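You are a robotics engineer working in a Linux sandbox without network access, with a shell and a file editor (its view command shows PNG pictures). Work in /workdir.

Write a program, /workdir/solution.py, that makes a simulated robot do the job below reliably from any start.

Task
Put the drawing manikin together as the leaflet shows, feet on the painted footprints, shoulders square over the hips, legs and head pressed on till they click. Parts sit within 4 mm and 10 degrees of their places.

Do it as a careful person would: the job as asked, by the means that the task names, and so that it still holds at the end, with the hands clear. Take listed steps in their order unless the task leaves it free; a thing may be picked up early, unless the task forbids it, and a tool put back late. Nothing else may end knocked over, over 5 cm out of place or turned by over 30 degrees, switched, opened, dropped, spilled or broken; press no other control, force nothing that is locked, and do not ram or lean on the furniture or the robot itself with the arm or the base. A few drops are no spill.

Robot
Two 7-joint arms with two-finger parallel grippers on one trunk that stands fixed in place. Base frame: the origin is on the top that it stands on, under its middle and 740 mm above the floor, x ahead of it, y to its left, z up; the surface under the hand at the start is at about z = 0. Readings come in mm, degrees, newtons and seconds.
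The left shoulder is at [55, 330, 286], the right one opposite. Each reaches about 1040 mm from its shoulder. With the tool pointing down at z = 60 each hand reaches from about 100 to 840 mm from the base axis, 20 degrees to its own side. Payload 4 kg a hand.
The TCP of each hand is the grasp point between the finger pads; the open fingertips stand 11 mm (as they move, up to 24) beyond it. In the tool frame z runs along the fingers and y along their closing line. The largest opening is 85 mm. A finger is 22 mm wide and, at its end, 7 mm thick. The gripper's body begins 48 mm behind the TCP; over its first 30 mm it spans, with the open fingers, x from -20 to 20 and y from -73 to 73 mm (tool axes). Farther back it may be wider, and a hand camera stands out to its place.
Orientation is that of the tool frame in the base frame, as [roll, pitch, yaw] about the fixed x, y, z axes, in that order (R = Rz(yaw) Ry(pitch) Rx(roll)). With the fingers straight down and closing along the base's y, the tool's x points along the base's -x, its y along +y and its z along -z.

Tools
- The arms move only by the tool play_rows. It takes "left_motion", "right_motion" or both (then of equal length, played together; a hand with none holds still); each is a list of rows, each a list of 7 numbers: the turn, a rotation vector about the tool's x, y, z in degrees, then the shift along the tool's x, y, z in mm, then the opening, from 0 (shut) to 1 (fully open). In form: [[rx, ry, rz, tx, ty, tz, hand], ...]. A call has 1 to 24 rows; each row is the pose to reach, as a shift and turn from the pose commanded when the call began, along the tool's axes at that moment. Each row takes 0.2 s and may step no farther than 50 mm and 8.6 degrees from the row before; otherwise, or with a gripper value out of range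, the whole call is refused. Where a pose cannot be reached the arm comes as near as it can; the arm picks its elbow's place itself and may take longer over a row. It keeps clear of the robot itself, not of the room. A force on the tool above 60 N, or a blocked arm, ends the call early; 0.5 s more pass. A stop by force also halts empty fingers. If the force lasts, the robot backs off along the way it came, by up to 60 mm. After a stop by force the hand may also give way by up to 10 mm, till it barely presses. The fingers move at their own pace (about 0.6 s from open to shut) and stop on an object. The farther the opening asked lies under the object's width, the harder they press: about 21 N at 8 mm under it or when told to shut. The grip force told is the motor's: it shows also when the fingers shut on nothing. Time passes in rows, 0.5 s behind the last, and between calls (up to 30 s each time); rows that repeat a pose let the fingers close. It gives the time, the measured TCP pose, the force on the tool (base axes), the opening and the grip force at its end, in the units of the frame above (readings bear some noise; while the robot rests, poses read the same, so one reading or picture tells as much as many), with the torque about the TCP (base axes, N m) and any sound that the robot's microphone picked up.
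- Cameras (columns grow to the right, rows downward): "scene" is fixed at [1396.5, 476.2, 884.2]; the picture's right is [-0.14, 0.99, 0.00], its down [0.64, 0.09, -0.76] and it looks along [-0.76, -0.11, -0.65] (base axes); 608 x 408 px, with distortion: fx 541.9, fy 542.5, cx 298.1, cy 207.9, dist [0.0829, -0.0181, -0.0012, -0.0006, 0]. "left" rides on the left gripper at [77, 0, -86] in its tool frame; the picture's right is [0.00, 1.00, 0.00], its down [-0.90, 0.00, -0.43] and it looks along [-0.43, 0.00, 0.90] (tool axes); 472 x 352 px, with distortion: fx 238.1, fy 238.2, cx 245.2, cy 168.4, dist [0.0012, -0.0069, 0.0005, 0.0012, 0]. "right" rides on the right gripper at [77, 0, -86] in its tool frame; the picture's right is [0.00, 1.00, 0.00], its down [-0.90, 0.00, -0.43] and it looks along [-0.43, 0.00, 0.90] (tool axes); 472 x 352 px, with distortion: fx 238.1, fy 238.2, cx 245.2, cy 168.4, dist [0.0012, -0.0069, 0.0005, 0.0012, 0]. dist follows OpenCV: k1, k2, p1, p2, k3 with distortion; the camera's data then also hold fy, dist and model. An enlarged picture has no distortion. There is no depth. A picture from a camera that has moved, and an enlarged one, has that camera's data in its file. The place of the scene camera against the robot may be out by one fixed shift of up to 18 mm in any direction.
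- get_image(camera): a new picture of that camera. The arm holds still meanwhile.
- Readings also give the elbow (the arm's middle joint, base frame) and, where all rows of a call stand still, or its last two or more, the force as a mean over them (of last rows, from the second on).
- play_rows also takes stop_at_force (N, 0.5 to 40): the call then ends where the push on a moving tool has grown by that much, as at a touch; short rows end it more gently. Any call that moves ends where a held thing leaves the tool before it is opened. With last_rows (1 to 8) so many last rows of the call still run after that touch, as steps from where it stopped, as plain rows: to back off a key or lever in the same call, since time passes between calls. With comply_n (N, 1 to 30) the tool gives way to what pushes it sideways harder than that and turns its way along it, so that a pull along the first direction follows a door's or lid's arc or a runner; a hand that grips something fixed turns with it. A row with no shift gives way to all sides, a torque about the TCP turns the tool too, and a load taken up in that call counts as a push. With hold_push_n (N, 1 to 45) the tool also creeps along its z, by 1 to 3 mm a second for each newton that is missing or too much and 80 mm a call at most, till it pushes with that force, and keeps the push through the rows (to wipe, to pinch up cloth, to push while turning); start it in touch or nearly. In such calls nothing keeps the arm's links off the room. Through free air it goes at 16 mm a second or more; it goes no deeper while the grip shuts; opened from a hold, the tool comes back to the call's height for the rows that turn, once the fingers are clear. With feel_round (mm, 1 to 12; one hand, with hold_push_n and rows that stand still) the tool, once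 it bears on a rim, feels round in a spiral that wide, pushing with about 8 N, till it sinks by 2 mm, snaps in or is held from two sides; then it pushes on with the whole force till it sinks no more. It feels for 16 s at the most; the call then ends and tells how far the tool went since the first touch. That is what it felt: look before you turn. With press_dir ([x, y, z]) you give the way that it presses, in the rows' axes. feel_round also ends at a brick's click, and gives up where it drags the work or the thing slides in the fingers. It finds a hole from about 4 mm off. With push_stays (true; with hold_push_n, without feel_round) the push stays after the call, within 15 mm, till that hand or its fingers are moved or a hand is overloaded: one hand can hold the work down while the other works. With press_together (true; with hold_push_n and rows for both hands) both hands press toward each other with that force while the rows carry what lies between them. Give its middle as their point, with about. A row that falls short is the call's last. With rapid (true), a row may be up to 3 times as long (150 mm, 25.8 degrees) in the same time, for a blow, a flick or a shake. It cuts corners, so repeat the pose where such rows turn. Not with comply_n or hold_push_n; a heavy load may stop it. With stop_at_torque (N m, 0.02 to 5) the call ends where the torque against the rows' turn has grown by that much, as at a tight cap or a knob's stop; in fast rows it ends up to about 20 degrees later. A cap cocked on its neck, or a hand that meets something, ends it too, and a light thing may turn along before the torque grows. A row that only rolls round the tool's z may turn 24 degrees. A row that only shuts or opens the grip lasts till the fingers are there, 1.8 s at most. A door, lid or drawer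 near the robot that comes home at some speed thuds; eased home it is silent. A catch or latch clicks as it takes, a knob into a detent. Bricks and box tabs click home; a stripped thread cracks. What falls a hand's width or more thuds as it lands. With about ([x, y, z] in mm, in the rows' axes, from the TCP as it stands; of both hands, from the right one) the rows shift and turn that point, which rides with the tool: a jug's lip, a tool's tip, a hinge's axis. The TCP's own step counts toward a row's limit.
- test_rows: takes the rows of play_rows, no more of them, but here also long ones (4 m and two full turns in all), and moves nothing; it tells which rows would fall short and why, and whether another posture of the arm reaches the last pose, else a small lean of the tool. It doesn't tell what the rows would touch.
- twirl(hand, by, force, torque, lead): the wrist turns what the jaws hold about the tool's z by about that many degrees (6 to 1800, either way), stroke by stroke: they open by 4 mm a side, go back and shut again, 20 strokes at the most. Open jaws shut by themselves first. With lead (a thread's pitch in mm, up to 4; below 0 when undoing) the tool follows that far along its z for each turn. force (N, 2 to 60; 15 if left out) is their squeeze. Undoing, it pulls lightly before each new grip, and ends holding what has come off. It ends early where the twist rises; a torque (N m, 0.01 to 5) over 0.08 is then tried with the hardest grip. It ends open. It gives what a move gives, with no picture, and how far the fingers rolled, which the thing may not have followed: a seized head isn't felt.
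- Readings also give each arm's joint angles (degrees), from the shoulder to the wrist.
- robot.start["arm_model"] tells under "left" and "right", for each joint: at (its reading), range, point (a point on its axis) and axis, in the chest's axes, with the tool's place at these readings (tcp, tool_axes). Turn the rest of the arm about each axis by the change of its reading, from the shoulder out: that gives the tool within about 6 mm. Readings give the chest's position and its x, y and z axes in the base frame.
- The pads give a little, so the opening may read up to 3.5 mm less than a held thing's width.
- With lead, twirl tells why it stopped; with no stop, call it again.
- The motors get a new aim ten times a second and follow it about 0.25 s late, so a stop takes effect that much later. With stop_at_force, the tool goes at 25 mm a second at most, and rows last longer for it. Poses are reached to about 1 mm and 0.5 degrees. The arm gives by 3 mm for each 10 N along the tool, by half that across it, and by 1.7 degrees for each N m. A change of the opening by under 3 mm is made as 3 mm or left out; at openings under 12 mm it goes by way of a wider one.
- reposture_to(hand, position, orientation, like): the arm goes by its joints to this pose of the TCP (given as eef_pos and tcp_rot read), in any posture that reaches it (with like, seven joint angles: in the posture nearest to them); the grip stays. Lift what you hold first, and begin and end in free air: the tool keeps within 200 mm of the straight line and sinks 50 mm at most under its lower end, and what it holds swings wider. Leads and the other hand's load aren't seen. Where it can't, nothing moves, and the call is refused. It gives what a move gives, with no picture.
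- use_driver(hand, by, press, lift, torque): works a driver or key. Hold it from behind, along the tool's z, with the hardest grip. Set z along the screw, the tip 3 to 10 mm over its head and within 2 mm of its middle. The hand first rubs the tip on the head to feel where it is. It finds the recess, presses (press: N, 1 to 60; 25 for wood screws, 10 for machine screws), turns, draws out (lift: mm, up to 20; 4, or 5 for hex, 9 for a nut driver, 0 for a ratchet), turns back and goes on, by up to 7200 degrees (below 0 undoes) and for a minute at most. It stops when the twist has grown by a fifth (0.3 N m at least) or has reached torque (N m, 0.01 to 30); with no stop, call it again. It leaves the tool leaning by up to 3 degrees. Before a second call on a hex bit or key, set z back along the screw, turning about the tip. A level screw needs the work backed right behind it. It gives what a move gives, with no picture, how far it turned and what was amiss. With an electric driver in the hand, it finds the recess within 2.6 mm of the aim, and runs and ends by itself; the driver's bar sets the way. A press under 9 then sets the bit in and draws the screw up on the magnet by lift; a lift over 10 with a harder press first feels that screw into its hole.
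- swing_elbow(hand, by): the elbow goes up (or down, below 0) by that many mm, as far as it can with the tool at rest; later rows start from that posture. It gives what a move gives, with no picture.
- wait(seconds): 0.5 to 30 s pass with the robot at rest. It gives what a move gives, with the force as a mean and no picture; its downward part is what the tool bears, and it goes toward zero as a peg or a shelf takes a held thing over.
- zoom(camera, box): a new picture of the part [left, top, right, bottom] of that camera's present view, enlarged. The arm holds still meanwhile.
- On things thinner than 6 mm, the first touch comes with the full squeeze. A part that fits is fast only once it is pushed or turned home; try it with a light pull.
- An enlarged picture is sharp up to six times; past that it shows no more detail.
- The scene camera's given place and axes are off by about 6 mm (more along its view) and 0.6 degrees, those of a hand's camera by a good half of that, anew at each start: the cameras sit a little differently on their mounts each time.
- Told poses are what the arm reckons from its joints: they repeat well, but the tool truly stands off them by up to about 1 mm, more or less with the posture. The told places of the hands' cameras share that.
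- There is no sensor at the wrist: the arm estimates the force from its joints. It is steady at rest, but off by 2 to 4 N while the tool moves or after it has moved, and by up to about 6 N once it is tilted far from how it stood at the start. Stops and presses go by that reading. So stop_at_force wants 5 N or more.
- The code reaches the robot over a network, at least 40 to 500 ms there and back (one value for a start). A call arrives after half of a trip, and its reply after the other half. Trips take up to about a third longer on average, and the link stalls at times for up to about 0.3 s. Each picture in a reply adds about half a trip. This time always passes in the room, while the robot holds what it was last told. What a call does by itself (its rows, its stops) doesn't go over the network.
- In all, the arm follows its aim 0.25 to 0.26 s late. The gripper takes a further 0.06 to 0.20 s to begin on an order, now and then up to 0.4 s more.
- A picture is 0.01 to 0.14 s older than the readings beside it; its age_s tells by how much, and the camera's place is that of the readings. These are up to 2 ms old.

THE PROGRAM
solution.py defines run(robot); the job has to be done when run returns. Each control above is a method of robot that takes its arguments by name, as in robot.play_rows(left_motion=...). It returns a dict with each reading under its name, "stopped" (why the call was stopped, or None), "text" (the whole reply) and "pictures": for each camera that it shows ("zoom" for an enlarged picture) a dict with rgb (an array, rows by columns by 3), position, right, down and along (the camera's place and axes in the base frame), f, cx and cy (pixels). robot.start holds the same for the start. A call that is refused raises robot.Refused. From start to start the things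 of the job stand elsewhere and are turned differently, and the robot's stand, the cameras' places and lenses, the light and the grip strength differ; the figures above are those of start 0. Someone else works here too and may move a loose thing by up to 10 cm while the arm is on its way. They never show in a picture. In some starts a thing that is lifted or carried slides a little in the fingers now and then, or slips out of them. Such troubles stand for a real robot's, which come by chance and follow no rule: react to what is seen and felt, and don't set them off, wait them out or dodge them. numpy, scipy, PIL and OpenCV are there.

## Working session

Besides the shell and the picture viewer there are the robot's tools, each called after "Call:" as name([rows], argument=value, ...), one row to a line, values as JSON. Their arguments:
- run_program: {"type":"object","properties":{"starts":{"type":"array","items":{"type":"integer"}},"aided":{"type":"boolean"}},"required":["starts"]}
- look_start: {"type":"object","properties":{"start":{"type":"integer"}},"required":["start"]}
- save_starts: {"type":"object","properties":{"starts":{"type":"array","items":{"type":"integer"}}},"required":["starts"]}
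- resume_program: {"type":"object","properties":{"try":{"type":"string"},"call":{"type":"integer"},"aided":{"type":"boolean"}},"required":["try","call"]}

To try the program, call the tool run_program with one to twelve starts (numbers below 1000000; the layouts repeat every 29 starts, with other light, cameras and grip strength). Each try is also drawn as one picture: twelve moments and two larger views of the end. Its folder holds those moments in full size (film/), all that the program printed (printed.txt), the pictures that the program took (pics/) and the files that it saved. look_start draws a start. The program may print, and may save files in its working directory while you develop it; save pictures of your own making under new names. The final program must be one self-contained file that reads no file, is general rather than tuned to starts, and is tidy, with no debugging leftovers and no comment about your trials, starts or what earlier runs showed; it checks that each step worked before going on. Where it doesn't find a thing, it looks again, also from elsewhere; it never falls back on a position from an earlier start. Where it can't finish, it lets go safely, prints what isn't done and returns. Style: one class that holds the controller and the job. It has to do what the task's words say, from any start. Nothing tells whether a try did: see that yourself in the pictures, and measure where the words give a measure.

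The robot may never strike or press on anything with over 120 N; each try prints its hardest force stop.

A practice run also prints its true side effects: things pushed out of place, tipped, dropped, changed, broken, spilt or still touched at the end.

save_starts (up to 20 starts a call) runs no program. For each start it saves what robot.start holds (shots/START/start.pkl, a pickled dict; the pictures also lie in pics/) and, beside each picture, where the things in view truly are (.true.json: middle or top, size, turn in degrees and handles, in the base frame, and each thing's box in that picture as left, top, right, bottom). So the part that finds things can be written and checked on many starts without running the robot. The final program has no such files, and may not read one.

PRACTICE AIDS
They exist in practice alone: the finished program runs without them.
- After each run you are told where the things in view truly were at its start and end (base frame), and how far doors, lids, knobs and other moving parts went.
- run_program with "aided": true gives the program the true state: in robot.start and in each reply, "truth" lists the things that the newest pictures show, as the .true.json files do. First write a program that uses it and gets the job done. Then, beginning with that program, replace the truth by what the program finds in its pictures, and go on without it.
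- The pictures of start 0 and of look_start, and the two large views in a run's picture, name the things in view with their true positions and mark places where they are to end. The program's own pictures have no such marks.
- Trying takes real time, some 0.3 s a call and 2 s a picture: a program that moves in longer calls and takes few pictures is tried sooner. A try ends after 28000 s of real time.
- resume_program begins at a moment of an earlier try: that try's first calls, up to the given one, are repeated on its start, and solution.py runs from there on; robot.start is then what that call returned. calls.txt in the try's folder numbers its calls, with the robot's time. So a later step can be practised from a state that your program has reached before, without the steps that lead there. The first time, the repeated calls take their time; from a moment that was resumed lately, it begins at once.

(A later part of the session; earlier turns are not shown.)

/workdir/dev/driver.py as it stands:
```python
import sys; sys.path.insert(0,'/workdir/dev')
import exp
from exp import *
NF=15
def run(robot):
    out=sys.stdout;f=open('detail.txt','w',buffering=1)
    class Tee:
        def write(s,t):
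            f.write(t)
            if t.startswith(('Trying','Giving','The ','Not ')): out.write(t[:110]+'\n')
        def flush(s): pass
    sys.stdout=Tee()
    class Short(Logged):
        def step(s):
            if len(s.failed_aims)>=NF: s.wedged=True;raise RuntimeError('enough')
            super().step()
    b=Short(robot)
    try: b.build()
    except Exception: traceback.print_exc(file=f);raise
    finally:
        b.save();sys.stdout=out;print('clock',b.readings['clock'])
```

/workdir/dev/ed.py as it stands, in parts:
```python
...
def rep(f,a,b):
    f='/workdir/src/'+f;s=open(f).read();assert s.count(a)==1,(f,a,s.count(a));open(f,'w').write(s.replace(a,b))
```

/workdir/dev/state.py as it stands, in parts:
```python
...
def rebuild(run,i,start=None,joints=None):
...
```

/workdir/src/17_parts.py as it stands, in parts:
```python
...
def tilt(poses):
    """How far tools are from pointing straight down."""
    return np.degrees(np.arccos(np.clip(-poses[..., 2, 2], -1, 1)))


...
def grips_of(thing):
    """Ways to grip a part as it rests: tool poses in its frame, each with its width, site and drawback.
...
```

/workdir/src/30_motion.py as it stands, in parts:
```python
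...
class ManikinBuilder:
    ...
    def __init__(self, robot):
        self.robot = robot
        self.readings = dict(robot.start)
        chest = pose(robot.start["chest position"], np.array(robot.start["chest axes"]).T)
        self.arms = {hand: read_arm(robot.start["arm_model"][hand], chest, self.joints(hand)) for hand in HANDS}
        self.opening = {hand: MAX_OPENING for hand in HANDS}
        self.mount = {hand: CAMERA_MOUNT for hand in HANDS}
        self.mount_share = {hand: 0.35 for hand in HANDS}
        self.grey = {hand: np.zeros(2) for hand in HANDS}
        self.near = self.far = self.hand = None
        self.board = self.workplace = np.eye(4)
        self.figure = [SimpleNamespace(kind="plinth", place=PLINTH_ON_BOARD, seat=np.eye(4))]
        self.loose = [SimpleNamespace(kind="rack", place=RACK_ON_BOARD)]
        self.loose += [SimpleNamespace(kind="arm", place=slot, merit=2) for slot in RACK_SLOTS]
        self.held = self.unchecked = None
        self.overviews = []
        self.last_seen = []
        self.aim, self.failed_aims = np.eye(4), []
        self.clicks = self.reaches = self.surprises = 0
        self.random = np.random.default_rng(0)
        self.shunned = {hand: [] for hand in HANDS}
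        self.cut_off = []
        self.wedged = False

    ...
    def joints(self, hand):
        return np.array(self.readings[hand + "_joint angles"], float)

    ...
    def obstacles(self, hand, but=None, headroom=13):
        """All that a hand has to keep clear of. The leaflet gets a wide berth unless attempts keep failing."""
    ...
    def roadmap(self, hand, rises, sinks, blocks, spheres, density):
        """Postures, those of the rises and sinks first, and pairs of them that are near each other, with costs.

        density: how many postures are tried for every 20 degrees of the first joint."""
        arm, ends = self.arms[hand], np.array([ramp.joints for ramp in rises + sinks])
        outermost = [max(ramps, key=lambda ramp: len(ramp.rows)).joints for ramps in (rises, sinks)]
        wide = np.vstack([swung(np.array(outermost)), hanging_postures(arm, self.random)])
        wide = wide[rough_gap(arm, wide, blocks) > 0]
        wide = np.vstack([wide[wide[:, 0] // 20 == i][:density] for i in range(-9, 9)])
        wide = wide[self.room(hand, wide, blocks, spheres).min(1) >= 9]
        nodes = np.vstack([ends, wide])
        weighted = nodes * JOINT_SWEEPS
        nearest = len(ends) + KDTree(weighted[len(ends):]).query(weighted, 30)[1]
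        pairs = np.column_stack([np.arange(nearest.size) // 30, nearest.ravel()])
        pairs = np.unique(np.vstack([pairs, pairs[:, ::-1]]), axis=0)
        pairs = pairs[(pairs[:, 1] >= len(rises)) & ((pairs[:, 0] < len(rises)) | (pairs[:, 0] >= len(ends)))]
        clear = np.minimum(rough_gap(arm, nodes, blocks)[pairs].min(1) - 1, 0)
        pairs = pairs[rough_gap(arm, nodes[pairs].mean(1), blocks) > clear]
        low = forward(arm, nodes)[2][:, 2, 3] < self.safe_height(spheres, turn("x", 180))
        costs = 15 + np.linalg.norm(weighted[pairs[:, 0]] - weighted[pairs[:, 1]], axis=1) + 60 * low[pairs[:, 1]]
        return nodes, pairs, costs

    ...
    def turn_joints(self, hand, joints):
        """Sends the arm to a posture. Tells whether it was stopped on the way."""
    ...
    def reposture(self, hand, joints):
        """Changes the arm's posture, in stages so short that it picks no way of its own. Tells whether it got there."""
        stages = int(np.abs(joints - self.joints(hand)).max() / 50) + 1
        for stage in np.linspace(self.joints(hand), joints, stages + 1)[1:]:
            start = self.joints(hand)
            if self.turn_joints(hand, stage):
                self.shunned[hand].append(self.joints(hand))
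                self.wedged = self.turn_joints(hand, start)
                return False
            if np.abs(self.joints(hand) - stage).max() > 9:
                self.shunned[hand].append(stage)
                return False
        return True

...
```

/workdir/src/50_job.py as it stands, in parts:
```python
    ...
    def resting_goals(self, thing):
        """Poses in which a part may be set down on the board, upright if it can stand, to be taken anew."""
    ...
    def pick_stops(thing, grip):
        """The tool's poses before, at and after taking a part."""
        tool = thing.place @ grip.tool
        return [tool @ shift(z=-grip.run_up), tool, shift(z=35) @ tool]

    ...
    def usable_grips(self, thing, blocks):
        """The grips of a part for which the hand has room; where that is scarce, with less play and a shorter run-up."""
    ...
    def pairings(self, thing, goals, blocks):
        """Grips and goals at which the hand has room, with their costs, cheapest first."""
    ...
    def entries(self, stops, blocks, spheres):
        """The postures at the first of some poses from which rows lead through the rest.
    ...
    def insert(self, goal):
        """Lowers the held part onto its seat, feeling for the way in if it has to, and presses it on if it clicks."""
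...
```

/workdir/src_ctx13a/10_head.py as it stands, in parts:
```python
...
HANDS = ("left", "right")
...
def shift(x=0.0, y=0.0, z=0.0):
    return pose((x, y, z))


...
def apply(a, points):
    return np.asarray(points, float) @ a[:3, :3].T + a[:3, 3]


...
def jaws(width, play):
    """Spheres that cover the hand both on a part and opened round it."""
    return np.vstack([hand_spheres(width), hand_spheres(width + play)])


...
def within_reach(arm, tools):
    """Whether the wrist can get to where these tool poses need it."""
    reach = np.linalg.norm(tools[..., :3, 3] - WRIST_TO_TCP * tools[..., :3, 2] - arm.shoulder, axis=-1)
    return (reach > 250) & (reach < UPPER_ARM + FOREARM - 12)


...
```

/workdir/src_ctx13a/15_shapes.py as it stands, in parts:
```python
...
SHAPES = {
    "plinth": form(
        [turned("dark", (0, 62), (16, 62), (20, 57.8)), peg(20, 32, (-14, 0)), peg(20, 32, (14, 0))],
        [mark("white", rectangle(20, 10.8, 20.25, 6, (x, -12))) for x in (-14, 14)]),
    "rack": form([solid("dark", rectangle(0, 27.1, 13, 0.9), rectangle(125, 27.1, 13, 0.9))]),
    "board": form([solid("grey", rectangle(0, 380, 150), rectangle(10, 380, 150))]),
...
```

```bash
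cd /workdir/dev; python3 - <<'E'
from ed import *
rep('30_motion.py','''        self.shunned = {hand: [] for hand in HANDS}
''','''        self.trail = {hand: [] for hand in HANDS}
        self.shunned = {hand: [] for hand in HANDS}
''')
rep('30_motion.py','''        density: how many postures are tried for every 20 degrees of the first joint."""''',
'''        density: how many postures are tried for every 20 degrees of the first joint, besides those passed before."""''')
rep('30_motion.py','''        wide = np.vstack([wide[wide[:, 0] // 20 == i][:density] for i in range(-9, 9)])
''','''        wide = np.vstack([wide[wide[:, 0] // 20 == i][:density] for i in range(-9, 9)] + self.trail[hand])
''')
rep('30_motion.py','''            start = self.joints(hand)
            if self.turn_joints(hand, stage):''','''            start = self.joints(hand)
            self.trail[hand] += [start, (start + stage) / 2]
            if self.turn_joints(hand, stage):''')
E
export OMP_NUM_THREADS=1; (python3 -u blind.py "[26,11,12]" > /tmp/blind_a.txt 2>&1 &); python3 -u blind.py "[26,4,2]" seed=1 > /tmp/blind_b.txt 2>&1;  grep -E 'END|STUCK|Trying|^--' /tmp/blind_?.txt | cut -c1-170
```

```text
/tmp/blind_a.txt:-- 26 FAKE seated leg [-0.  0. -1.] 0.0
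/tmp/blind_a.txt:END 390.2 cpu 89 rep 43 seated 9
/tmp/blind_a.txt:-- 11 grip leg None; FAKE seated leg [ 0.  0. -1.] -0.0
/tmp/blind_a.txt:grip leg None; plan stand_off ['leg'] None 15; Trying again: the arm finds no way there.
/tmp/blind_a.txt:grip ball (195, 15); plan stand_off ['ball'] None 17; Trying again: the arm finds no way there.
/tmp/blind_a.txt:END 427.6 cpu 136 rep 43 seated 9
/tmp/blind_a.txt:-- 12 grip leg None; FAKE seated leg [-0.  0. -1.] 0.0
/tmp/blind_a.txt:END 539.7 cpu 143 rep 68 seated 9
/tmp/blind_b.txt:-- 26 FAKE seated leg [-0.  0. -1.] 0.0
/tmp/blind_b.txt:END 390.2 cpu 91 rep 43 seated 9
/tmp/blind_b.txt:-- 4 FAKE seated leg [-0.  0. -1.] 0.0
/tmp/blind_b.txt:grip neck None; grip neck None; Trying again: the hand has no room to take the neck.
/tmp/blind_b.txt:grip neck None; grip neck None; Trying again: the hand has no room to take the neck.
/tmp/blind_b.txt:grip neck None; grip neck None; Trying again: the hand has no room to take the neck.
/tmp/blind_b.txt:END 452.1 cpu 150 rep 51 seated 9
/tmp/blind_b.txt:-- 2 grip leg (280, 60); plan stand_off ['leg'] 7 13; FAKE seated leg [ 0.  0. -1.] 0.0
/tmp/blind_b.txt:END 409.9 cpu 130 rep 44 seated 9
```

```bash
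cd /workdir; cp -r src src_ctx14a; cp dev/driver.py solution.py
```

```text
(no output)
```

Call:
run_program(starts=[240,242,248,257,236,233,234,258])

```text
start 240: the program ran to its end; ended at 601 s after 259 calls; force stops 0; side effects: none; picture: runs/041_start240/film.png
truly, at the start (base frame, mm): manikin hips middle [586.0, -662.0, 41.0], turned 22.0 degrees; waist ball middle [641.0, -287.0, 13.0], turned -89.0 degrees; manikin chest middle [317.0, -86.0, 47.0], turned 83.0 degrees; manikin arm middle [239.0, -229.0, 81.0], turned -45.0 degrees; manikin arm middle [195.0, -185.0, 81.0], turned 135.0 degrees; manikin neck middle [492.0, -103.0, 7.0], turned -56.0 degrees; manikin leg middle [574.0, -318.0, 80.0], turned 130.0 degrees; manikin leg middle [477.0, -439.0, 80.0], turned 150.0 degrees; manikin head middle [328.0, -286.0, 28.0], turned 23.0 degrees; weighted plinth middle [429.0, -348.0, 26.0], turned 135.0 degrees; leaflet middle [246.0, -576.0, 133.0], turned 138.0 degrees; manikin work board middle [451.0, -327.0, 68.0], turned 135.0 degrees
truly, at the end (base frame, mm): manikin hips middle [430.0, -349.0, 189.0], turned 135.0 degrees; waist ball middle [430.0, -349.0, 198.0], turned -48.0 degrees; manikin chest middle [430.0, -349.0, 244.0], turned -45.0 degrees; manikin arm middle [451.0, -371.0, 204.0], turned -45.0 degrees; manikin arm middle [408.0, -327.0, 204.0], turned 135.0 degrees; manikin neck middle [430.0, -349.0, 264.0], turned 86.0 degrees; manikin leg middle [426.0, -331.0, 100.0], turned 138.0 degrees; manikin leg middle [446.0, -352.0, 100.0], turned 135.0 degrees; manikin head middle [430.0, -349.0, 288.0], turned 12.0 degrees; manikin work board middle [451.0, -327.0, 68.0], turned 135.0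 degrees; weighted plinth middle [429.0, -349.0, 26.0], turned 135.0 degrees
The manikin is put together.
clock 601.4

start 242: the program ran to its end; ended at 1011 s after 404 calls; force stops 0; side effects: none; picture: runs/041_start242/film.png
truly, at the start (base frame, mm): manikin hips middle [755.0, -462.0, 41.0], turned -169.0 degrees; waist ball middle [560.0, -480.0, 20.0], turned -110.0 degrees; manikin chest middle [507.0, -114.0, 17.0], turned -16.0 degrees; manikin arm middle [239.0, -229.0, 81.0], turned -45.0 degrees; manikin arm middle [195.0, -185.0, 81.0], turned 135.0 degrees; manikin neck middle [270.0, -299.0, 16.0], turned 159.0 degrees; manikin leg middle [807.0, -639.0, 10.0], turned 133.0 degrees; manikin leg middle [758.0, -671.0, 10.0], turned -50.0 degrees; manikin head middle [339.0, 13.0, 18.0], turned -44.0 degrees; weighted plinth middle [429.0, -348.0, 26.0], turned 135.0 degrees; manikin work board middle [451.0, -327.0, 68.0], turned 135.0 degrees; leaflet middle [312.0, -610.0, 133.0], turned 142.0 degrees
truly, at the end (base frame, mm): manikin hips middle [430.0, -349.0, 189.0], turned 135.0 degrees; waist ball middle [430.0, -349.0, 198.0], turned -1.0 degrees; manikin chest middle [430.0, -349.0, 244.0], turned -46.0 degrees; manikin arm middle [451.0, -371.0, 204.0], turned -46.0 degrees; manikin arm middle [409.0, -327.0, 204.0], turned 134.0 degrees; manikin neck middle [430.0, -349.0, 264.0], turned 180.0 degrees; manikin leg middle [446.0, -351.0, 100.0], turned 136.0 degrees; manikin leg middle [426.0, -332.0, 100.0], turned 136.0 degrees; manikin head middle [430.0, -349.0, 288.0], turned -28.0 degrees; manikin work board middle [451.0, -327.0, 68.0], turned 135.0 degrees; weighted plinth middle [430.0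, -349.0, 26.0], turned 135.0 degrees
Trying again: the seat of the leg is not where it was.
Trying again: the seat of the leg is not where it was.
Trying again: the seat of the leg is not where it was.
Trying again: the leg is not where it was.
The manikin is put together.
clock 1010.5

start 248: the program ran to its end; ended at 718 s after 294 calls; force stops 0; side effects: none; picture: runs/041_start248/film.png
truly, at the start (base frame, mm): manikin hips middle [467.0, -505.0, 41.0], turned 110.0 degrees; waist ball middle [654.0, -247.0, 10.0], turned -10.0 degrees; manikin chest middle [465.0, -218.0, 47.0], turned -75.0 degrees; manikin arm middle [239.0, -229.0, 81.0], turned -45.0 degrees; manikin arm middle [195.0, -185.0, 81.0], turned 135.0 degrees; manikin neck middle [351.0, -233.0, 16.0], turned 96.0 degrees; manikin leg middle [749.0, -294.0, 20.0], turned -44.0 degrees; manikin leg middle [574.0, -312.0, 80.0], turned 45.0 degrees; manikin head middle [198.0, -120.0, 28.0], turned 57.0 degrees; weighted plinth middle [429.0, -349.0, 26.0], turned 135.0 degrees; manikin work board middle [450.0, -327.0, 68.0], turned 135.0 degrees; leaflet middle [289.0, -606.0, 133.0], turned 131.0 degrees
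truly, at the end (base frame, mm): manikin hips middle [430.0, -349.0, 189.0], turned 135.0 degrees; waist ball middle [430.0, -349.0, 198.0], turned -61.0 degrees; manikin chest middle [430.0, -349.0, 244.0], turned -45.0 degrees; manikin arm middle [452.0, -370.0, 204.0], turned -45.0 degrees; manikin arm middle [408.0, -327.0, 204.0], turned 135.0 degrees; manikin neck middle [430.0, -349.0, 264.0], turned 66.0 degrees; manikin leg middle [426.0, -332.0, 100.0], turned 137.0 degrees; manikin leg middle [446.0, -352.0, 100.0], turned 135.0 degrees; manikin head middle [430.0, -349.0, 288.0], turned 16.0 degrees; weighted plinth middle [429.0, -349.0, 26.0], turned 135.0 degrees; manikin work board middle [450.0, -327.0, 68.0], turned 135.0 degrees
Trying again: the fingers missed the neck.
Trying again: the neck is not where it was.
Trying again: the arm finds no way there.
The manikin is put together.
clock 717.5

start 257: the program ran to its end; ended at 865 s after 343 calls; force stops 0; side effects: none; picture: runs/041_start257/film.png
truly, at the start (base frame, mm): manikin hips middle [401.0, -469.0, 41.0], turned 94.0 degrees; waist ball middle [490.0, -199.0, 20.0], turned 140.0 degrees; manikin chest middle [563.0, -584.0, 47.0], turned 112.0 degrees; manikin arm middle [239.0, -229.0, 81.0], turned -45.0 degrees; manikin arm middle [195.0, -185.0, 81.0], turned 135.0 degrees; manikin neck middle [392.0, -68.0, 16.0], turned -109.0 degrees; manikin leg middle [778.0, -328.0, 10.0], turned -134.0 degrees; manikin leg middle [711.0, -560.0, 80.0], turned 25.0 degrees; manikin head middle [154.0, -241.0, 28.0], turned -113.0 degrees; leaflet middle [267.0, -584.0, 133.0], turned 132.0 degrees; weighted plinth middle [429.0, -348.0, 26.0], turned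 135.0 degrees; manikin work board middle [451.0, -327.0, 68.0], turned 135.0 degrees
truly, at the end (base frame, mm): manikin hips middle [429.0, -348.0, 189.0], turned 134.0 degrees; waist ball middle [429.0, -348.0, 198.0], turned -174.0 degrees; manikin chest middle [429.0, -348.0, 244.0], turned 134.0 degrees; manikin arm middle [451.0, -370.0, 204.0], turned -46.0 degrees; manikin arm middle [408.0, -326.0, 204.0], turned 134.0 degrees; manikin neck middle [430.0, -348.0, 264.0], turned -153.0 degrees; manikin leg middle [426.0, -332.0, 100.0], turned 135.0 degrees; manikin leg middle [446.0, -351.0, 100.0], turned 134.0 degrees; manikin head middle [429.0, -348.0, 288.0], turned -131.0 degrees; weighted plinth middle [429.0, -348.0, 26.0], turned 135.0 degrees; manikin work board middle [451.0, -327.0, 68.0], turned 135.0 degrees; leaflet middle [267.0, -584.0, 133.0], turned 132.0 degrees
Trying again: the seat of the leg is not where it was.
Trying again: the seat of the leg is not where it was.
Trying again: the seat of the leg is not where it was.
Trying again: the arm finds no way there.
Trying again: the fingers missed the neck.
Trying again: the neck is not where it was.
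Trying again: the arm finds no way there.
The manikin is put together.
clock 865.2

start 236: the program ran to its end; ended at 864 s after 343 calls; force stops 0; side effects: none; picture: runs/041_start236/film.png
truly, at the start (base frame, mm): manikin hips middle [416.0, -437.0, 41.0], turned -85.0 degrees; waist ball middle [487.0, -156.0, 20.0], turned 92.0 degrees; manikin chest middle [564.0, -410.0, 47.0], turned 132.0 degrees; manikin arm middle [168.0, -158.0, 81.0], turned -45.0 degrees; manikin arm middle [125.0, -115.0, 81.0], turned 135.0 degrees; manikin neck middle [23.0, -129.0, 6.0], turned -90.0 degrees; manikin leg middle [558.0, -254.0, 80.0], turned 164.0 degrees; manikin leg middle [586.0, -536.0, 80.0], turned 126.0 degrees; manikin head middle [395.0, -41.0, 18.0], turned -84.0 degrees; leaflet middle [262.0, -553.0, 133.0], turned 128.0 degrees; weighted plinth middle [359.0, -278.0, 26.0], turned 135.0 degrees; manikin work board middle [380.0, -257.0, 68.0], turned 135.0 degrees
truly, at the end (base frame, mm): manikin hips middle [359.0, -278.0, 189.0], turned -45.0 degrees; waist ball middle [359.0, -278.0, 198.0], turned 158.0 degrees; manikin chest middle [359.0, -278.0, 244.0], turned 134.0 degrees; manikin arm middle [338.0, -256.0, 204.0], turned 134.0 degrees; manikin arm middle [381.0, -300.0, 204.0], turned -46.0 degrees; manikin neck middle [359.0, -278.0, 264.0], turned -20.0 degrees; manikin leg middle [355.0, -261.0, 100.0], turned 136.0 degrees; manikin leg middle [375.0, -281.0, 100.0], turned 135.0 degrees; manikin head middle [359.0, -278.0, 288.0], turned -133.0 degrees; weighted plinth middle [359.0, -278.0, 26.0], turned 135.0 degrees; manikin work board middle [380.0, -257.0, 68.0], turned 135.0 degrees
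Trying again: the arm can't be brought to its place.
Trying again: the hand has no room to take the neck.
Trying again: the hand has no room to take the neck.
Trying again: the hand has no room to take the neck.
The manikin is put together.
clock 863.5

start 233: the program ran to its end; ended at 317 s after 140 calls; force stops 0; side effects: none; picture: runs/041_start233/film.png
truly, at the start (base frame, mm): manikin hips middle [694.0, -409.0, 41.0], turned -14.0 degrees; waist ball middle [630.0, -341.0, 20.0], turned -165.0 degrees; manikin chest middle [322.0, -31.0, 47.0], turned -68.0 degrees; manikin arm middle [168.0, -158.0, 81.0], turned -45.0 degrees; manikin arm middle [125.0, -115.0, 81.0], turned 135.0 degrees; manikin neck middle [462.0, -111.0, 7.0], turned -49.0 degrees; manikin leg middle [488.0, -256.0, 80.0], turned 56.0 degrees; manikin leg middle [569.0, -470.0, 80.0], turned 24.0 degrees; manikin head middle [282.0, -226.0, 28.0], turned 34.0 degrees; leaflet middle [241.0, -538.0, 133.0], turned 137.0 degrees; manikin work board middle [380.0, -257.0, 68.0], turned 135.0 degrees; weighted plinth middle [359.0, -278.0, 26.0], turned 135.0 degrees
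truly, at the end (base frame, mm): manikin hips middle [723.0, -339.0, 13.0], turned -24.0 degrees; waist ball middle [630.0, -341.0, 20.0], turned -165.0 degrees; manikin chest middle [322.0, -31.0, 47.0], turned -68.0 degrees; manikin arm middle [168.0, -158.0, 81.0], turned -45.0 degrees; manikin arm middle [125.0, -115.0, 81.0], turned 135.0 degrees; manikin neck middle [462.0, -111.0, 7.0], turned -49.0 degrees; manikin leg middle [356.0, -261.0, 100.0], turned 135.0 degrees; manikin leg middle [375.0, -281.0, 100.0], turned 136.0 degrees; manikin head middle [282.0, -226.0, 28.0], turned 34.0 degrees; weighted plinth middle [359.0, -278.0, 26.0], turned 135.0 degrees; manikin work board middle [380.0, -257.0, 68.0], turned 135.0 degrees
Trying again: the hips has left the fingers.
Trying again: the hand has no room to take the hips.
Trying again: the hand has no room to take the hips.
Trying again: the hand has no room to take the hips.
Trying again: the hand has no room to take the hips.
Trying again: the hand has no room to take the hips.
Trying again: the hand has no room to take the hips.
Trying again: the hand has no room to take the hips.
Trying again: the hand has no room to take the hips.
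Trying again: the hand has no room to take the hips.
Trying again: the hand has no room to take the hips.
Trying again: the hand has no room to take the hips.
Trying again: the hand has no room to take the hips.
Trying again: the hand has no room to take the hips.
Trying again: the hand has no room to take the hips.
Trying again: enough.
Giving up: the arm is caught on something. Not done: hips put on, ball put on, chest put on, arm put on, arm p
clock 311.1

start 234: the program ran to its end; ended at 883 s after 337 calls; force stops 0; side effects: none; picture: runs/041_start234/film.png
truly, at the start (base frame, mm): manikin hips middle [253.0, 123.0, 41.0], turned 67.0 degrees; waist ball middle [413.0, 212.0, 20.0], turned -159.0 degrees; manikin chest middle [492.0, 198.0, 47.0], turned 101.0 degrees; manikin arm middle [549.0, 539.0, 81.0], turned -135.0 degrees; manikin arm middle [592.0, 582.0, 81.0], turned 45.0 degrees; manikin neck middle [522.0, 627.0, 6.0], turned 40.0 degrees; manikin leg middle [313.0, 231.0, 80.0], turned -33.0 degrees; manikin leg middle [11.0, 135.0, 20.0], turned 113.0 degrees; manikin head middle [617.0, 530.0, 28.0], turned -91.0 degrees; leaflet middle [257.0, 566.0, 133.0], turned 41.0 degrees; weighted plinth middle [429.0, 349.0, 26.0], turned 45.0 degrees; manikin work board middle [450.0, 327.0, 68.0], turned 45.0 degrees
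truly, at the end (base frame, mm): manikin hips middle [430.0, 349.0, 189.0], turned 45.0 degrees; waist ball middle [430.0, 349.0, 198.0], turned -107.0 degrees; manikin chest middle [430.0, 349.0, 244.0], turned 44.0 degrees; manikin arm middle [452.0, 370.0, 204.0], turned 44.0 degrees; manikin arm middle [408.0, 328.0, 204.0], turned -136.0 degrees; manikin neck middle [430.0, 349.0, 264.0], turned -76.0 degrees; manikin leg middle [446.0, 352.0, 100.0], turned 46.0 degrees; manikin leg middle [426.0, 332.0, 100.0], turned 46.0 degrees; manikin head middle [430.0, 349.0, 288.0], turned -81.0 degrees; manikin work board middle [450.0, 327.0, 68.0], turned 45.0 degrees; weighted plinth middle [429.0, 349.0, 26.0], turned 45.0 degrees
Trying again: the hand met something on its way to the leg.
Trying again: the fingers missed the neck.
Trying again: the neck is not where it was.
The manikin is put together.
clock 882.9

start 258: the program ran to its end; ended at 1299 s after 602 calls; force stops 0; side effects: none; picture: runs/041_start258/film.png
truly, at the start (base frame, mm): manikin hips middle [716.0, -564.0, 41.0], turned -172.0 degrees; waist ball middle [464.0, -450.0, 20.0], turned -49.0 degrees; manikin chest middle [668.0, -349.0, 47.0], turned -98.0 degrees; manikin arm middle [239.0, -229.0, 81.0], turned -45.0 degrees; manikin arm middle [195.0, -185.0, 81.0], turned 135.0 degrees; manikin neck middle [549.0, -199.0, 6.0], turned 87.0 degrees; manikin leg middle [605.0, -459.0, 80.0], turned 155.0 degrees; manikin leg middle [665.0, -650.0, 80.0], turned 119.0 degrees; manikin head middle [328.0, -98.0, 28.0], turned 55.0 degrees; weighted plinth middle [429.0, -349.0, 26.0], turned 135.0 degrees; manikin work board middle [450.0, -327.0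, 68.0], turned 135.0 degrees; leaflet middle [228.0, -560.0, 133.0], turned 129.0 degrees
truly, at the end (base frame, mm): manikin hips middle [429.0, -349.0, 189.0], turned 135.0 degrees; waist ball middle [429.0, -349.0, 198.0], turned -7.0 degrees; manikin chest middle [430.0, -349.0, 244.0], turned -45.0 degrees; manikin arm middle [451.0, -370.0, 204.0], turned -45.0 degrees; manikin arm middle [408.0, -327.0, 204.0], turned 135.0 degrees; manikin neck middle [429.0, -349.0, 264.0], turned 9.0 degrees; manikin leg middle [426.0, -331.0, 100.0], turned 138.0 degrees; manikin leg middle [446.0, -352.0, 100.0], turned 135.0 degrees; manikin head middle [429.0, -349.0, 288.0], turned 5.0 degrees; manikin work board middle [450.0, -327.0, 68.0], turned 135.0 degrees; weighted plinth middle [429.0, -349.0, 26.0], turned 135.0 degrees
Trying again: the hips has left the fingers.
Trying again: the arm can't be brought to its place.
Trying again: there is no way to the arm's seat.
Trying again: there is no way to the arm's seat.
Trying again: there is no way to the arm's seat.
Trying again: there is no way to the arm's seat.
Trying again: there is no way to the arm's seat.
Trying again: there is no way to the arm's seat.
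Trying again: there is no way to the arm's seat.
Trying again: there is no way to the arm's seat.
Trying again: the arm finds no way there.
Trying again: the arm is not where it was.
Trying again: the arm is turned otherwise than it seemed.
Trying again: the arm is turned otherwise than it seemed.
Trying again: the arm is turned otherwise than it seemed.
Trying again: the arm is turned otherwise than it seemed.
Trying again: the arm has left the fingers.
Trying again: the arm is turned otherwise than it seemed.
Trying again: the arm has not stayed on its seat.
Trying again: the hand has no room to take the arm.
Trying again: the hand has no room to take the arm.
Trying again: the arm is turned otherwise than it seemed.
Trying again: the arm has left the fingers.
The manikin is put together.
clock 1299.0
```

```bash
cd /workdir/runs; grep -n -B14 -A16 'has left the fingers' 041_start233/detail.txt | cut -c1-210; grep -n 'identify' 041_start233/detail.txt | tail -5 | cut -c1-200; cat ../dev/state.py
```

```text
95- 239.6 repo r 0  [ 677.1 -336.7  218.6] q [-158  -57 -110   56  -53   91 -122] F [ 0.5 -0.2  0.5] w 28.9 0.0 
96- 242.6 repo r 0  [ 703.4 -364.9  189.8] q [-165  -64 -107   45  -60   97 -166] F [0.5 1.2 0.6] w 28.9 0.1 
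97- 244.0 play r 4  [ 704.  -364.1  119.4] q [-164  -68 -109   51  -62   90 -163] F [0.1 0.1 1.8] w 28.9 0.0 
98- 245.2 play r 2  [ 704.  -364.2  119.4] q [-164  -68 -109   51  -62   90 -163] F [ 0.1 -0.1  1.8] w 46.8 0.0 
99-       identify 61 [-328. -111.   38.] ['hips'] -> ('hips', array([-331.2, -111.3,   25.2]), [-0.0, -0.0, 1.0], 1.67) 0.4
100-       identify 62 [-235. -114.   20.] ['ball'] -> ('ball', array([-238.8, -114.5,   19.4]), [-0.0, -0.0, 1.0], 1.75) 0.4
101-       fit confirm 63 ['hips'] [ 0.4 -0.4 -1.1] [ 0.  -0.1  0.3] 0.67
102-===== grip hips 2 ('cost', 43, 'width', 32, 'at', array([ 0. ,  0. , 27.4]), 'z', array([ 0., -0., -1.]), 'y', array([ 0., -1.,  0.]), 'tilt', 0) 0.8
103- 248.7 play r 3  [ 695.4 -410.5  105.5] q [-166  -69 -109   54  -62   88 -158] F [0.8 0.  0.2] w 46.8 0.1 
104-       fit confirm 64 ['hips'] [ 0.1 -0.1 -0.2] [ 0.  -0.  -0.1] 0.67
105- 253.2 play r 15 {'stop_at_force': 9} [ 695.4 -411.5   35. ] q [-166  -74 -111   57  -66   82 -155] F [0.  0.3 3.2] w 46.4 0.1 
106- 254.4 play r 1  [ 695.5 -411.4   35.2] q [-166  -74 -111   57  -66   82 -155] F [-0.2  0.2  3.1] w 31.2 25.4 
107- 259.0 play r 20 {'stop_at_force': 7} [ 695.6 -411.3   70.7] q [-166  -72 -109   56  -64   85 -156] F [ 0.6 -1.  -1.4] w 31.2 26.0 
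108- 260.7 play r 12  [ 593.8 -383.   154.5] q [-153  -59 -102   79  -58   85 -154] F [2.4 0.1 0.4] w 0.0 19.6 ['stopped in row 5 (right hand): the held thing left the tool; the commanded pose is now the measur
109:Trying again: the hips has left the fingers.
110- 263.1 play r 8  [ 353.4 -278.1  295.1] q [-108  -44  -64  108  -39   94 -161] F [0.9 0.  1.2] w 0.0 19.9 
111- 264.7 play r 2  [ 353.5 -278.2  295.1] q [-108  -44  -64  108  -39   94 -161] F [1.  0.1 1.3] w 84.8 0.1 
112-       fit measure_seat 65 ['leg', 'leg'] [-0.7 -1.8  0. ] [-0.   0.  -0.3] 0.74
113-       fit inspect 65 ['hips'] [ 0.   0.2 -1.7] [-1.4  0.2  5.4] 0.16
114-       fit inspect 65 ['hips'] [ 0.1 -0.1 -0.8] [ 0.1  0.  -2.7] 0.12
115- 269.9 play r 6  [ 542.8 -353.2  292.4] q [-145  -50  -89   76  -51  100 -165] F [-0.5  0.8  0.8] w 84.8 0.2 
116-       identify 67 [-239. -115.   19.] ['ball'] -> ('ball', array([-237.8, -114.3,   19.6]), [-0.0, -0.0, 1.0], 1.76) 0.3
117-       identify 68 [-307. -166.   20.] [] -> ('hips', array([-303.9, -165.8,   23.2]), [0.27, 0.92, -0.27], 1.84) 6.0
118-===== grip hips 2 None 0.1
119-===== grip hips 96 ('cost', 370, 'width', 53.6, 'at', array([0. , 8.7, 1.3]), 'z', array([-0. , -0.7,  0.7]), 'y', array([-1.,  0., -0.]), 'tilt', 32) 2.3
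120- 287.1 play r 2  [ 542.7 -353.1  292.4] q [-145  -50  -89   76  -51  100 -165] F [-0.5  0.7  0.7] w 68.0 0.1 
121- 289.5 repo r 0  [ 418.9 -315.4  349.9] q [-112  -35  -72   95  -34   89 -134] F [ 1.3 -0.8  1.3] w 68.0 0.0 
122- 291.9 repo r 0  [ 295.7 -326.5  310. ] q [ -80  -21  -55  113  -18   80 -103] F [ 1.  -1.   1.8] w 68.0 0.1 
123- 293.8 repo r 0  [ 215.4 -334.5  321. ] q [-60 -28 -29 119 -13  86 -81] F [2.4 0.8 0.2] w 68.0 0.0 
124- 296.3 repo r 0  [ 189.8 -262.1  322.6] q [-21 -27 -24 120 -11  85 -60] F [ 1.  -1.4  2.2] w 68.0 0.1 
125- 298.7 repo r 0  [ 136.4 -212.9  323.3] q [ 17 -27 -19 120  -8  85 -39] F [ 2.7 -0.3  1.4] w 68.0 0.2 
100:       identify 62 [-235. -114.   20.] ['ball'] -> ('ball', array([-238.8, -114.5,   19.4]), [-0.0, -0.0, 1.0], 1.75) 0.4
116:       identify 67 [-239. -115.   19.] ['ball'] -> ('ball', array([-237.8, -114.3,   19.6]), [-0.0, -0.0, 1.0], 1.76) 0.3
117:       identify 68 [-307. -166.   20.] [] -> ('hips', array([-303.9, -165.8,   23.2]), [0.27, 0.92, -0.27], 1.84) 6.0
131:       identify 70 [-238. -114.   20.] ['ball'] -> ('ball', array([-236.5, -113.8,   19.7]), [-0.0, -0.0, 1.0], 1.71) 0.2
132:       identify 71 [-299. -177.   20.] ['hips'] -> ('hips', array([-307. , -166.3,   22.4]), [0.5, 0.85, -0.15], 1.74) 9.7
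"""rebuild a builder from a log entry"""
from fake import *
def rebuild(run,i,start=None,joints=None):
    L=pickle.load(open(f'/workdir/runs/{run}/log.pkl','rb'));p=L[i];k=int(run.split('start')[1])
    F=Fake(start if start is not None else (k if os.path.exists(f'/workdir/shots/{k}') else k%29));b=Logged(F)
    for h in HANDS:
        q=np.array((joints or {}).get(h,p.get('joints',{}).get(h,F.r[h+'_joint angles'])),float)
        if not(joints and h in joints): q=approach(b.arms[h],q[None],p['tool'][h],8)[0][0]
        F.r[h+'_grip_width']=p['width'][h];b.opening[h]=p['width'][h];b.readings.update(F.put(h,q,0))
    b.board=b.workplace=p['board'];b.near,b.far=HANDS if b.board[1,3]>0 else HANDS[::-1];b.hand=p['hand']
    b.loose=[SimpleNamespace(kind=a,place=P) for a,P,w in p['things'] if w=='loose']
    b.figure=[SimpleNamespace(kind=a,place=P,seat=np.eye(4)) for a,P,w in p['things'] if w=='figure']
    for t in b.figure[1:]: t.seat=min(PARTS[t.kind].seats,key=lambda s:apart(b.figure[0].place@s,t.place)[0])
    return b,F,L
```

View /workdir/runs/041_start233/film.png

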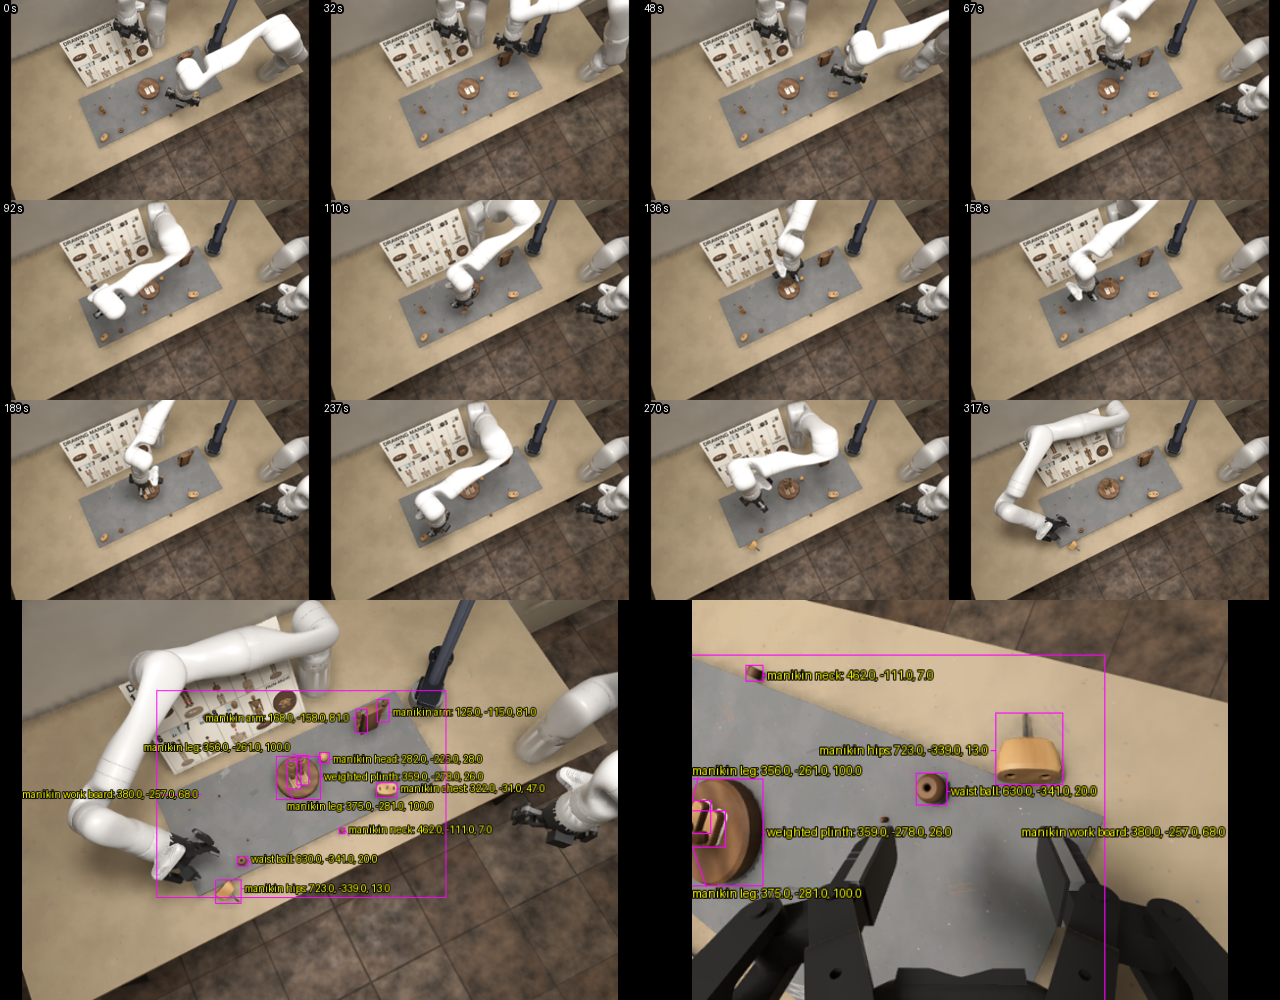

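```bash
cd /workdir/dev; sed -n '126,150p' ../runs/041_start233/detail.txt | cut -c1-190; python3 show.py ../runs/041_start233/log.pkl '[68,69,71]' 3 1 2>&1 | tail -1; cat > /tmp/s4.py <<'E'
import sys; sys.path.insert(0,'/workdir/dev')
from state import *
import collections
b,F,L=rebuild('041_start233',71);print(len(L),L[71]['found'])
P=L[71]['found'][1];t=SimpleNamespace(kind='hips',place=P,merit=2,rest=P);b.loose=[x for x in b.loose if x.kind!='hips']+[t]
b.failed_aims=[shift(z=999)]*3
print('low',apply(P,SHAPES['hips'].points)[:,2].min(),apply(P,SHAPES['hips'].centre))
blocks=b.obstacles(b.hand,but=t);G=grips_of(t);print(len(G),collections.Counter((g.width,round(float(tilt(P@g.tool))),bool(within_reach(b.arms[b.hand],P@g.tool))) for g in G))
U=b.usable_grips(t,blocks);print(collections.Counter((g.width,round(float(tilt(P@g.tool))),len(b.entries(b.pick_stops(t,g),blocks,jaws(g.width,g.play)))) for g in U))
print(len(b.resting_goals(t)),len(list(b.pairings(t,b.resting_goals(t),blocks))))
E
OMP_NUM_THREADS=1 python3 /tmp/s4.py; grep -n 'hips' ../src/15_shapes.py
```

```text
 300.8 repo r 0  [ 181.6 -267.2  326.9] q [ 46 -26  10 121   4  84 -17] F [-0.2  0.7 -0.3] w 68.0 0.0 
 303.4 repo r 0  [ 247.7 -284.   353.4] q [ 88 -30  39 112  18  91   5] F [-0.2  0.3  1.1] w 68.0 0.0 
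 306.3 repo r 0  [ 434.1 -303.9  427.4] q [116 -40  87  75  10  99  35] F [-0.7 -0.4  0.9] w 68.0 0.1 
 308.9 repo r 0  [ 618.1 -380.9  369.7] q [143 -50 130  37   4 107  63] F [-0.8  0.7  1.2] w 68.0 0.0 
 311.1 play r 8  [ 676.9 -404.7  135.3] q [143 -67 133  46  12  85  72] F [-0.4  0.2  2. ] w 68.0 0.1 
       identify 70 [-238. -114.   20.] ['ball'] -> ('ball', array([-236.5, -113.8,   19.7]), [-0.0, -0.0, 1.0], 1.71) 0.2
       identify 71 [-299. -177.   20.] ['hips'] -> ('hips', array([-307. , -166.3,   22.4]), [0.5, 0.85, -0.15], 1.74) 9.7
       fit confirm 72 ['hips'] [-0.  -0.1 -0.1] [ 0.   0.1 -0. ] 0.75
===== grip hips 2 None 0.1
===== grip hips 96 None 0.3
Trying again: the hand has no room to take the hips.
===== grip hips 2 None 0.1
===== grip hips 96 None 0.1
Trying again: the hand has no room to take the hips.
===== grip hips 2 None 0.1
===== grip hips 96 None 0.2
Trying again: the hand has no room to take the hips.
===== grip hips 2 None 0.1
===== grip hips 96 None 0.2
Trying again: the hand has no room to take the hips.
===== grip hips 2 None 0.1
===== grip hips 96 None 0.1
Trying again: the hand has no room to take the hips.
===== grip hips 2 None 0.1
===== grip hips 96 None 0.1
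73 ('hips', array([[  -0.8,    0.5,    0.3,  711.3],
       [   0.4,   -0. ,    0.9, -369.6],
       [   0.5,    0.9,   -0.1,   24.9],
       [   0. ,    0. ,    0. ,    1. ]]), np.float64(1.7359246660099716))
low 2.3451807552189905 [ 716.6 -354.2   22.4]
960 Counter({(53.6, 60, False): 60, (53.6, 48, False): 60, (53.6, 38, False): 60, (53.6, 32, False): 60, (53.6, 31, False): 60, (53.6, 36, False): 60, (53.6, 45, False): 60, (53.6, 56, True): 60, (52, 60, False): 60, (52, 48, False): 60, (52, 38, False): 60, (52, 32, False): 60, (52, 31, False): 60, (52, 36, False): 60, (52, 45, False): 60, (52, 56, True): 60})
Counter({(52, 56, 0): 6, (53.6, 56, 0): 6})
96 151
147:    "hips": form([lofted((0, 24.85, 14.8), (4, 26.95, 16), (16, 25.95, 15.2), (28.1, 21.85, 12.95), (30.1, 19.3, 11.5)),
```

View /tmp/a.png

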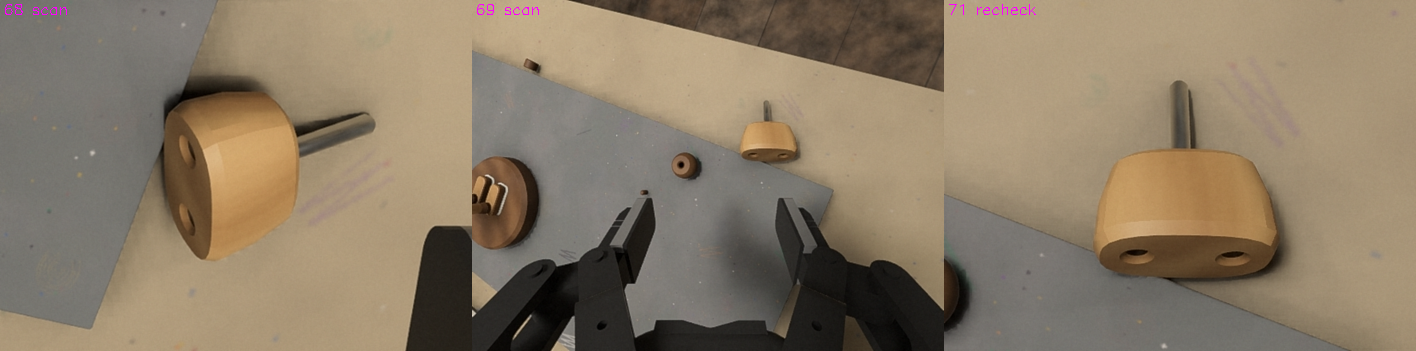

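```bash
cd /workdir/runs; for r in 248 257 234; do echo "== $r"; grep -B9 -A9 'fingers missed the neck' 041_start$r/detail.txt | cut -c1-175 | grep -v "^ *[0-9.]* repo"; done
```

```text
== 248
       identify 101 [139.   5.  16.] ['neck'] -> ('neck', array([138.8,   5.6,  16.1]), [-0.0, -0.0, 1.0], 1.86) 0.1
       fit confirm 102 ['neck'] [ 0.1 -0.   0.2] [ 0.  -0.   0.6] 0.96
===== grip neck 72 ('cost', 36, 'width', 15, 'at', array([ 0. ,  0. , 25.9]), 'z', array([-0., -0., -1.]), 'y', array([-0.3, -1. ,  0. ]), 'tilt', 0) 2.3
 553.9 play r 3  [ 349.4 -233.1  105.5] q [-119  -32 -116  128  -43   46   13] F [1.4 3.1 0.2] w 29.2 0.0 
       fit confirm 103 ['neck'] [0.2 0.1 0.4] [ 0.  -0.   0.3] 0.95
 558.6 play r 15 {'stop_at_force': 9} [ 351.2 -234.    37.1] q [-129  -40 -129  131  -59   36   28] F [0.9 3.8 1.3] w 29.2 0.1 
 560.1 play r 1  [ 351.1 -234.    37. ] q [-129  -40 -129  131  -59   36   28] F [1.1 3.9 1.1] w 0.0 23.9 
 561.5 play r 1  [ 351.1 -234.    36.9] q [-129  -40 -129  131  -59   36   28] F [0.8 3.8 1.2] w 28.8 0.1 
 563.1 play r 4  [ 349.5 -232.7  107.2] q [-119  -32 -116  128  -42   45   13] F [ 3.5  4.1 -0.2] w 28.8 0.1 
Trying again: the fingers missed the neck.
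===== grip neck 72 ('cost', 40, 'width', 15, 'at', array([-0. ,  0. , 25.9]), 'z', array([ 0., -0., -1.]), 'y', array([ 0.3, -1. ,  0. ]), 'tilt', 0) 2.4
 567.3 play r 5  [ 359.4 -278.2  121.3] q [-130  -26 -122  127  -33   43   42] F [ 0.6  3.3 -0.4] w 28.8 0.1 
       identify 105 [139.   5.  17.] ['neck'] -> None 0.4
       identify 106 [189.  36.  20.] [] -> ('neck', array([190.7,  37.9,  16.1]), [0.0, -0.0, 1.0], 1.95) 1.8
       identify 107 [198. -69.  20.] [] -> None 0.3
Trying again: the neck is not where it was.
===== grip neck 72 ('cost', 89, 'width', 15, 'at', array([ 2.8, -2.8, 25.9]), 'z', array([-0., -0., -1.]), 'y', array([-0.7, -0.7,  0. ]), 'tilt', 0) 3.1
 577.6 play r 8  [ 321.1 -185.9  121.4] q [-103  -34 -107  127  -43   51  -15] F [ 2.4  2.5 -2.7] w 28.8 0.1 
       identify 109 [191.  38.  16.] ['neck'] -> ('neck', array([190.8,  37.7,  16. ]), [0.0, -0.0, 1.0], 1.92) 0.1
== 257
       identify 121 [286. -72.  20.] [] -> None 0.7
       fit confirm 122 ['neck'] [ 0. -0.  0.] [ 0.   0.  -0.5] 0.95
===== grip neck 72 ('cost', 41, 'width', 15, 'at', array([ 0. ,  0. , 25.9]), 'z', array([-0., -0., -1.]), 'y', array([-0.7, -0.7,  0. ]), 'tilt', 0) 3.4
 686.2 play r 3  [391.6 -68.7 105.9] q [-102  -50 -109  106  -53   65  -38] F [ 1.   0.9 -0.9] w 28.8 0.0 
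       fit confirm 123 ['neck'] [ 0.3 -0.1  0.5] [-0.   0.  -0.3] 0.99
 690.7 play r 15 {'stop_at_force': 9} [392.1 -69.7  36.7] q [-106  -56 -116  110  -61   58  -32] F [ 2.3  1.2 -0.9] w 28.8 0.0 
 692.1 play r 1  [392.2 -69.8  36.8] q [-106  -56 -116  110  -61   58  -32] F [ 2.5  1.2 -1. ] w 0.0 27.7 
 693.8 play r 1  [392.2 -69.8  36.8] q [-106  -56 -116  110  -61   58  -32] F [ 2.3  1.1 -1.1] w 28.8 0.2 
 695.4 play r 4  [392.6 -68.1 106.9] q [-102  -49 -110  106  -52   65  -39] F [ 1.3  2.2 -0.5] w 28.8 0.0 
Trying again: the fingers missed the neck.
===== grip neck 72 ('cost', 44, 'width', 15, 'at', array([ 0. ,  0. , 25.9]), 'z', array([-0., -0., -1.]), 'y', array([-0.3, -1. ,  0. ]), 'tilt', 0) 4.2
 699.2 play r 5  [ 375.6 -111.6  120.3] q [-105  -41 -113  113  -45   58   -8] F [ 1.   0.9 -1.7] w 28.8 0.0 
       identify 125 [ 223. -142.   16.] ['neck'] -> None 0.6
       identify 126 [231. -90.  20.] [] -> ('neck', array([232. , -88.8,  15.9]), [-0.0, -0.0, 1.0], 1.91) 0.9
       identify 127 [198. -72.  20.] [] -> None 0.4
Trying again: the neck is not where it was.
===== grip neck 72 ('cost', 41, 'width', 15, 'at', array([ 0. ,  0. , 25.9]), 'z', array([-0., -0., -1.]), 'y', array([-0.5, -0.9,  0. ]), 'tilt', 0) 2.6
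 712.8 play r 3  [ 375.6 -112.2  190.4] q [-100  -35 -106  107  -37   67  -15] F [ 0.3  1.  -1.6] w 28.8 0.0 
== 234
       identify 99 [261. 162.   6.] ['neck'] -> ('neck', array([261.7, 162.6,   6.2]), [0.0, -0.0, 1.0], 1.64) 0.3
       fit confirm 100 ['neck'] [-0.  -0.   0.2] [-0.   0.   0.3] 0.92
===== grip neck 72 ('cost', 105, 'width', 15, 'at', array([-3.5,  6.1, 25.9]), 'z', array([ 0.,  0., -1.]), 'y', array([0.9, 0.5, 0. ]), 'tilt', 0) 3.3
 766.0 play l 3  [518.4 634.2  96.1] q [ 123  -50  141   82   33   60 -103] F [-0.5 -0.8 -0.6] w 28.4 0.1 
       fit confirm 101 ['neck'] [-0.3  0.1  0.8] [0.  0.  0.4] 0.89
 770.5 play l 15 {'stop_at_force': 9} [519.5 633.4  27.3] q [ 125  -56  144   85   37   52 -107] F [-0.7  0.3 -1. ] w 28.4 0.1 
 771.8 play l 1  [519.4 633.5  27.6] q [ 125  -56  144   85   37   52 -107] F [-0.7  0.3 -1. ] w 0.0 34.9 
 773.1 play l 1  [519.4 633.5  27.5] q [ 125  -56  144   85   37   52 -107] F [-0.7  0.3 -1. ] w 28.8 0.0 
 774.8 play l 4  [518.  634.1  96.8] q [ 123  -49  142   82   33   59 -104] F [-0.2 -0.8 -1. ] w 28.8 0.0 
Trying again: the fingers missed the neck.
===== grip neck 72 ('cost', 165, 'width', 15, 'at', array([-3.5,  6.1, 25.9]), 'z', array([ 0.,  0., -1.]), 'y', array([0.9, 0.5, 0. ]), 'tilt', 0) 2.0
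 777.4 play l 3  [559.6 653.  112. ] q [ 127  -54  141   70   33   67 -101] F [-0.4 -1.4 -1.1] w 28.8 0.1 
       identify 103 [261. 163.   7.] ['neck'] -> None 0.6
       identify 104 [325. 219.  20.] [] -> ('neck', array([323.9, 218.9,   6.1]), [0.0, -0.0, 1.0], 1.77) 1.6
Trying again: the neck is not where it was.
===== grip neck 72 ('cost', 44, 'width', 15, 'at', array([-0. , -0. , 25.9]), 'z', array([ 0.,  0., -1.]), 'y', array([1. , 0.3, 0. ]), 'tilt', 0) 1.3
 783.5 play l 3  [568.2 726.6 111.2] q [125 -60 140  54  36  76 -88] F [ 0.1 -1.2  0. ] w 28.8 0.1 
       identify 106 [324. 219.   6.] ['neck'] -> ('neck', array([323.8, 218.6,   6.3]), [0.0, 0.0, 1.0], 1.95) 0.1
       fit confirm 107 ['neck'] [0.1 0.2 0.3] [ 0.  -0.   0.7] 1.0
```

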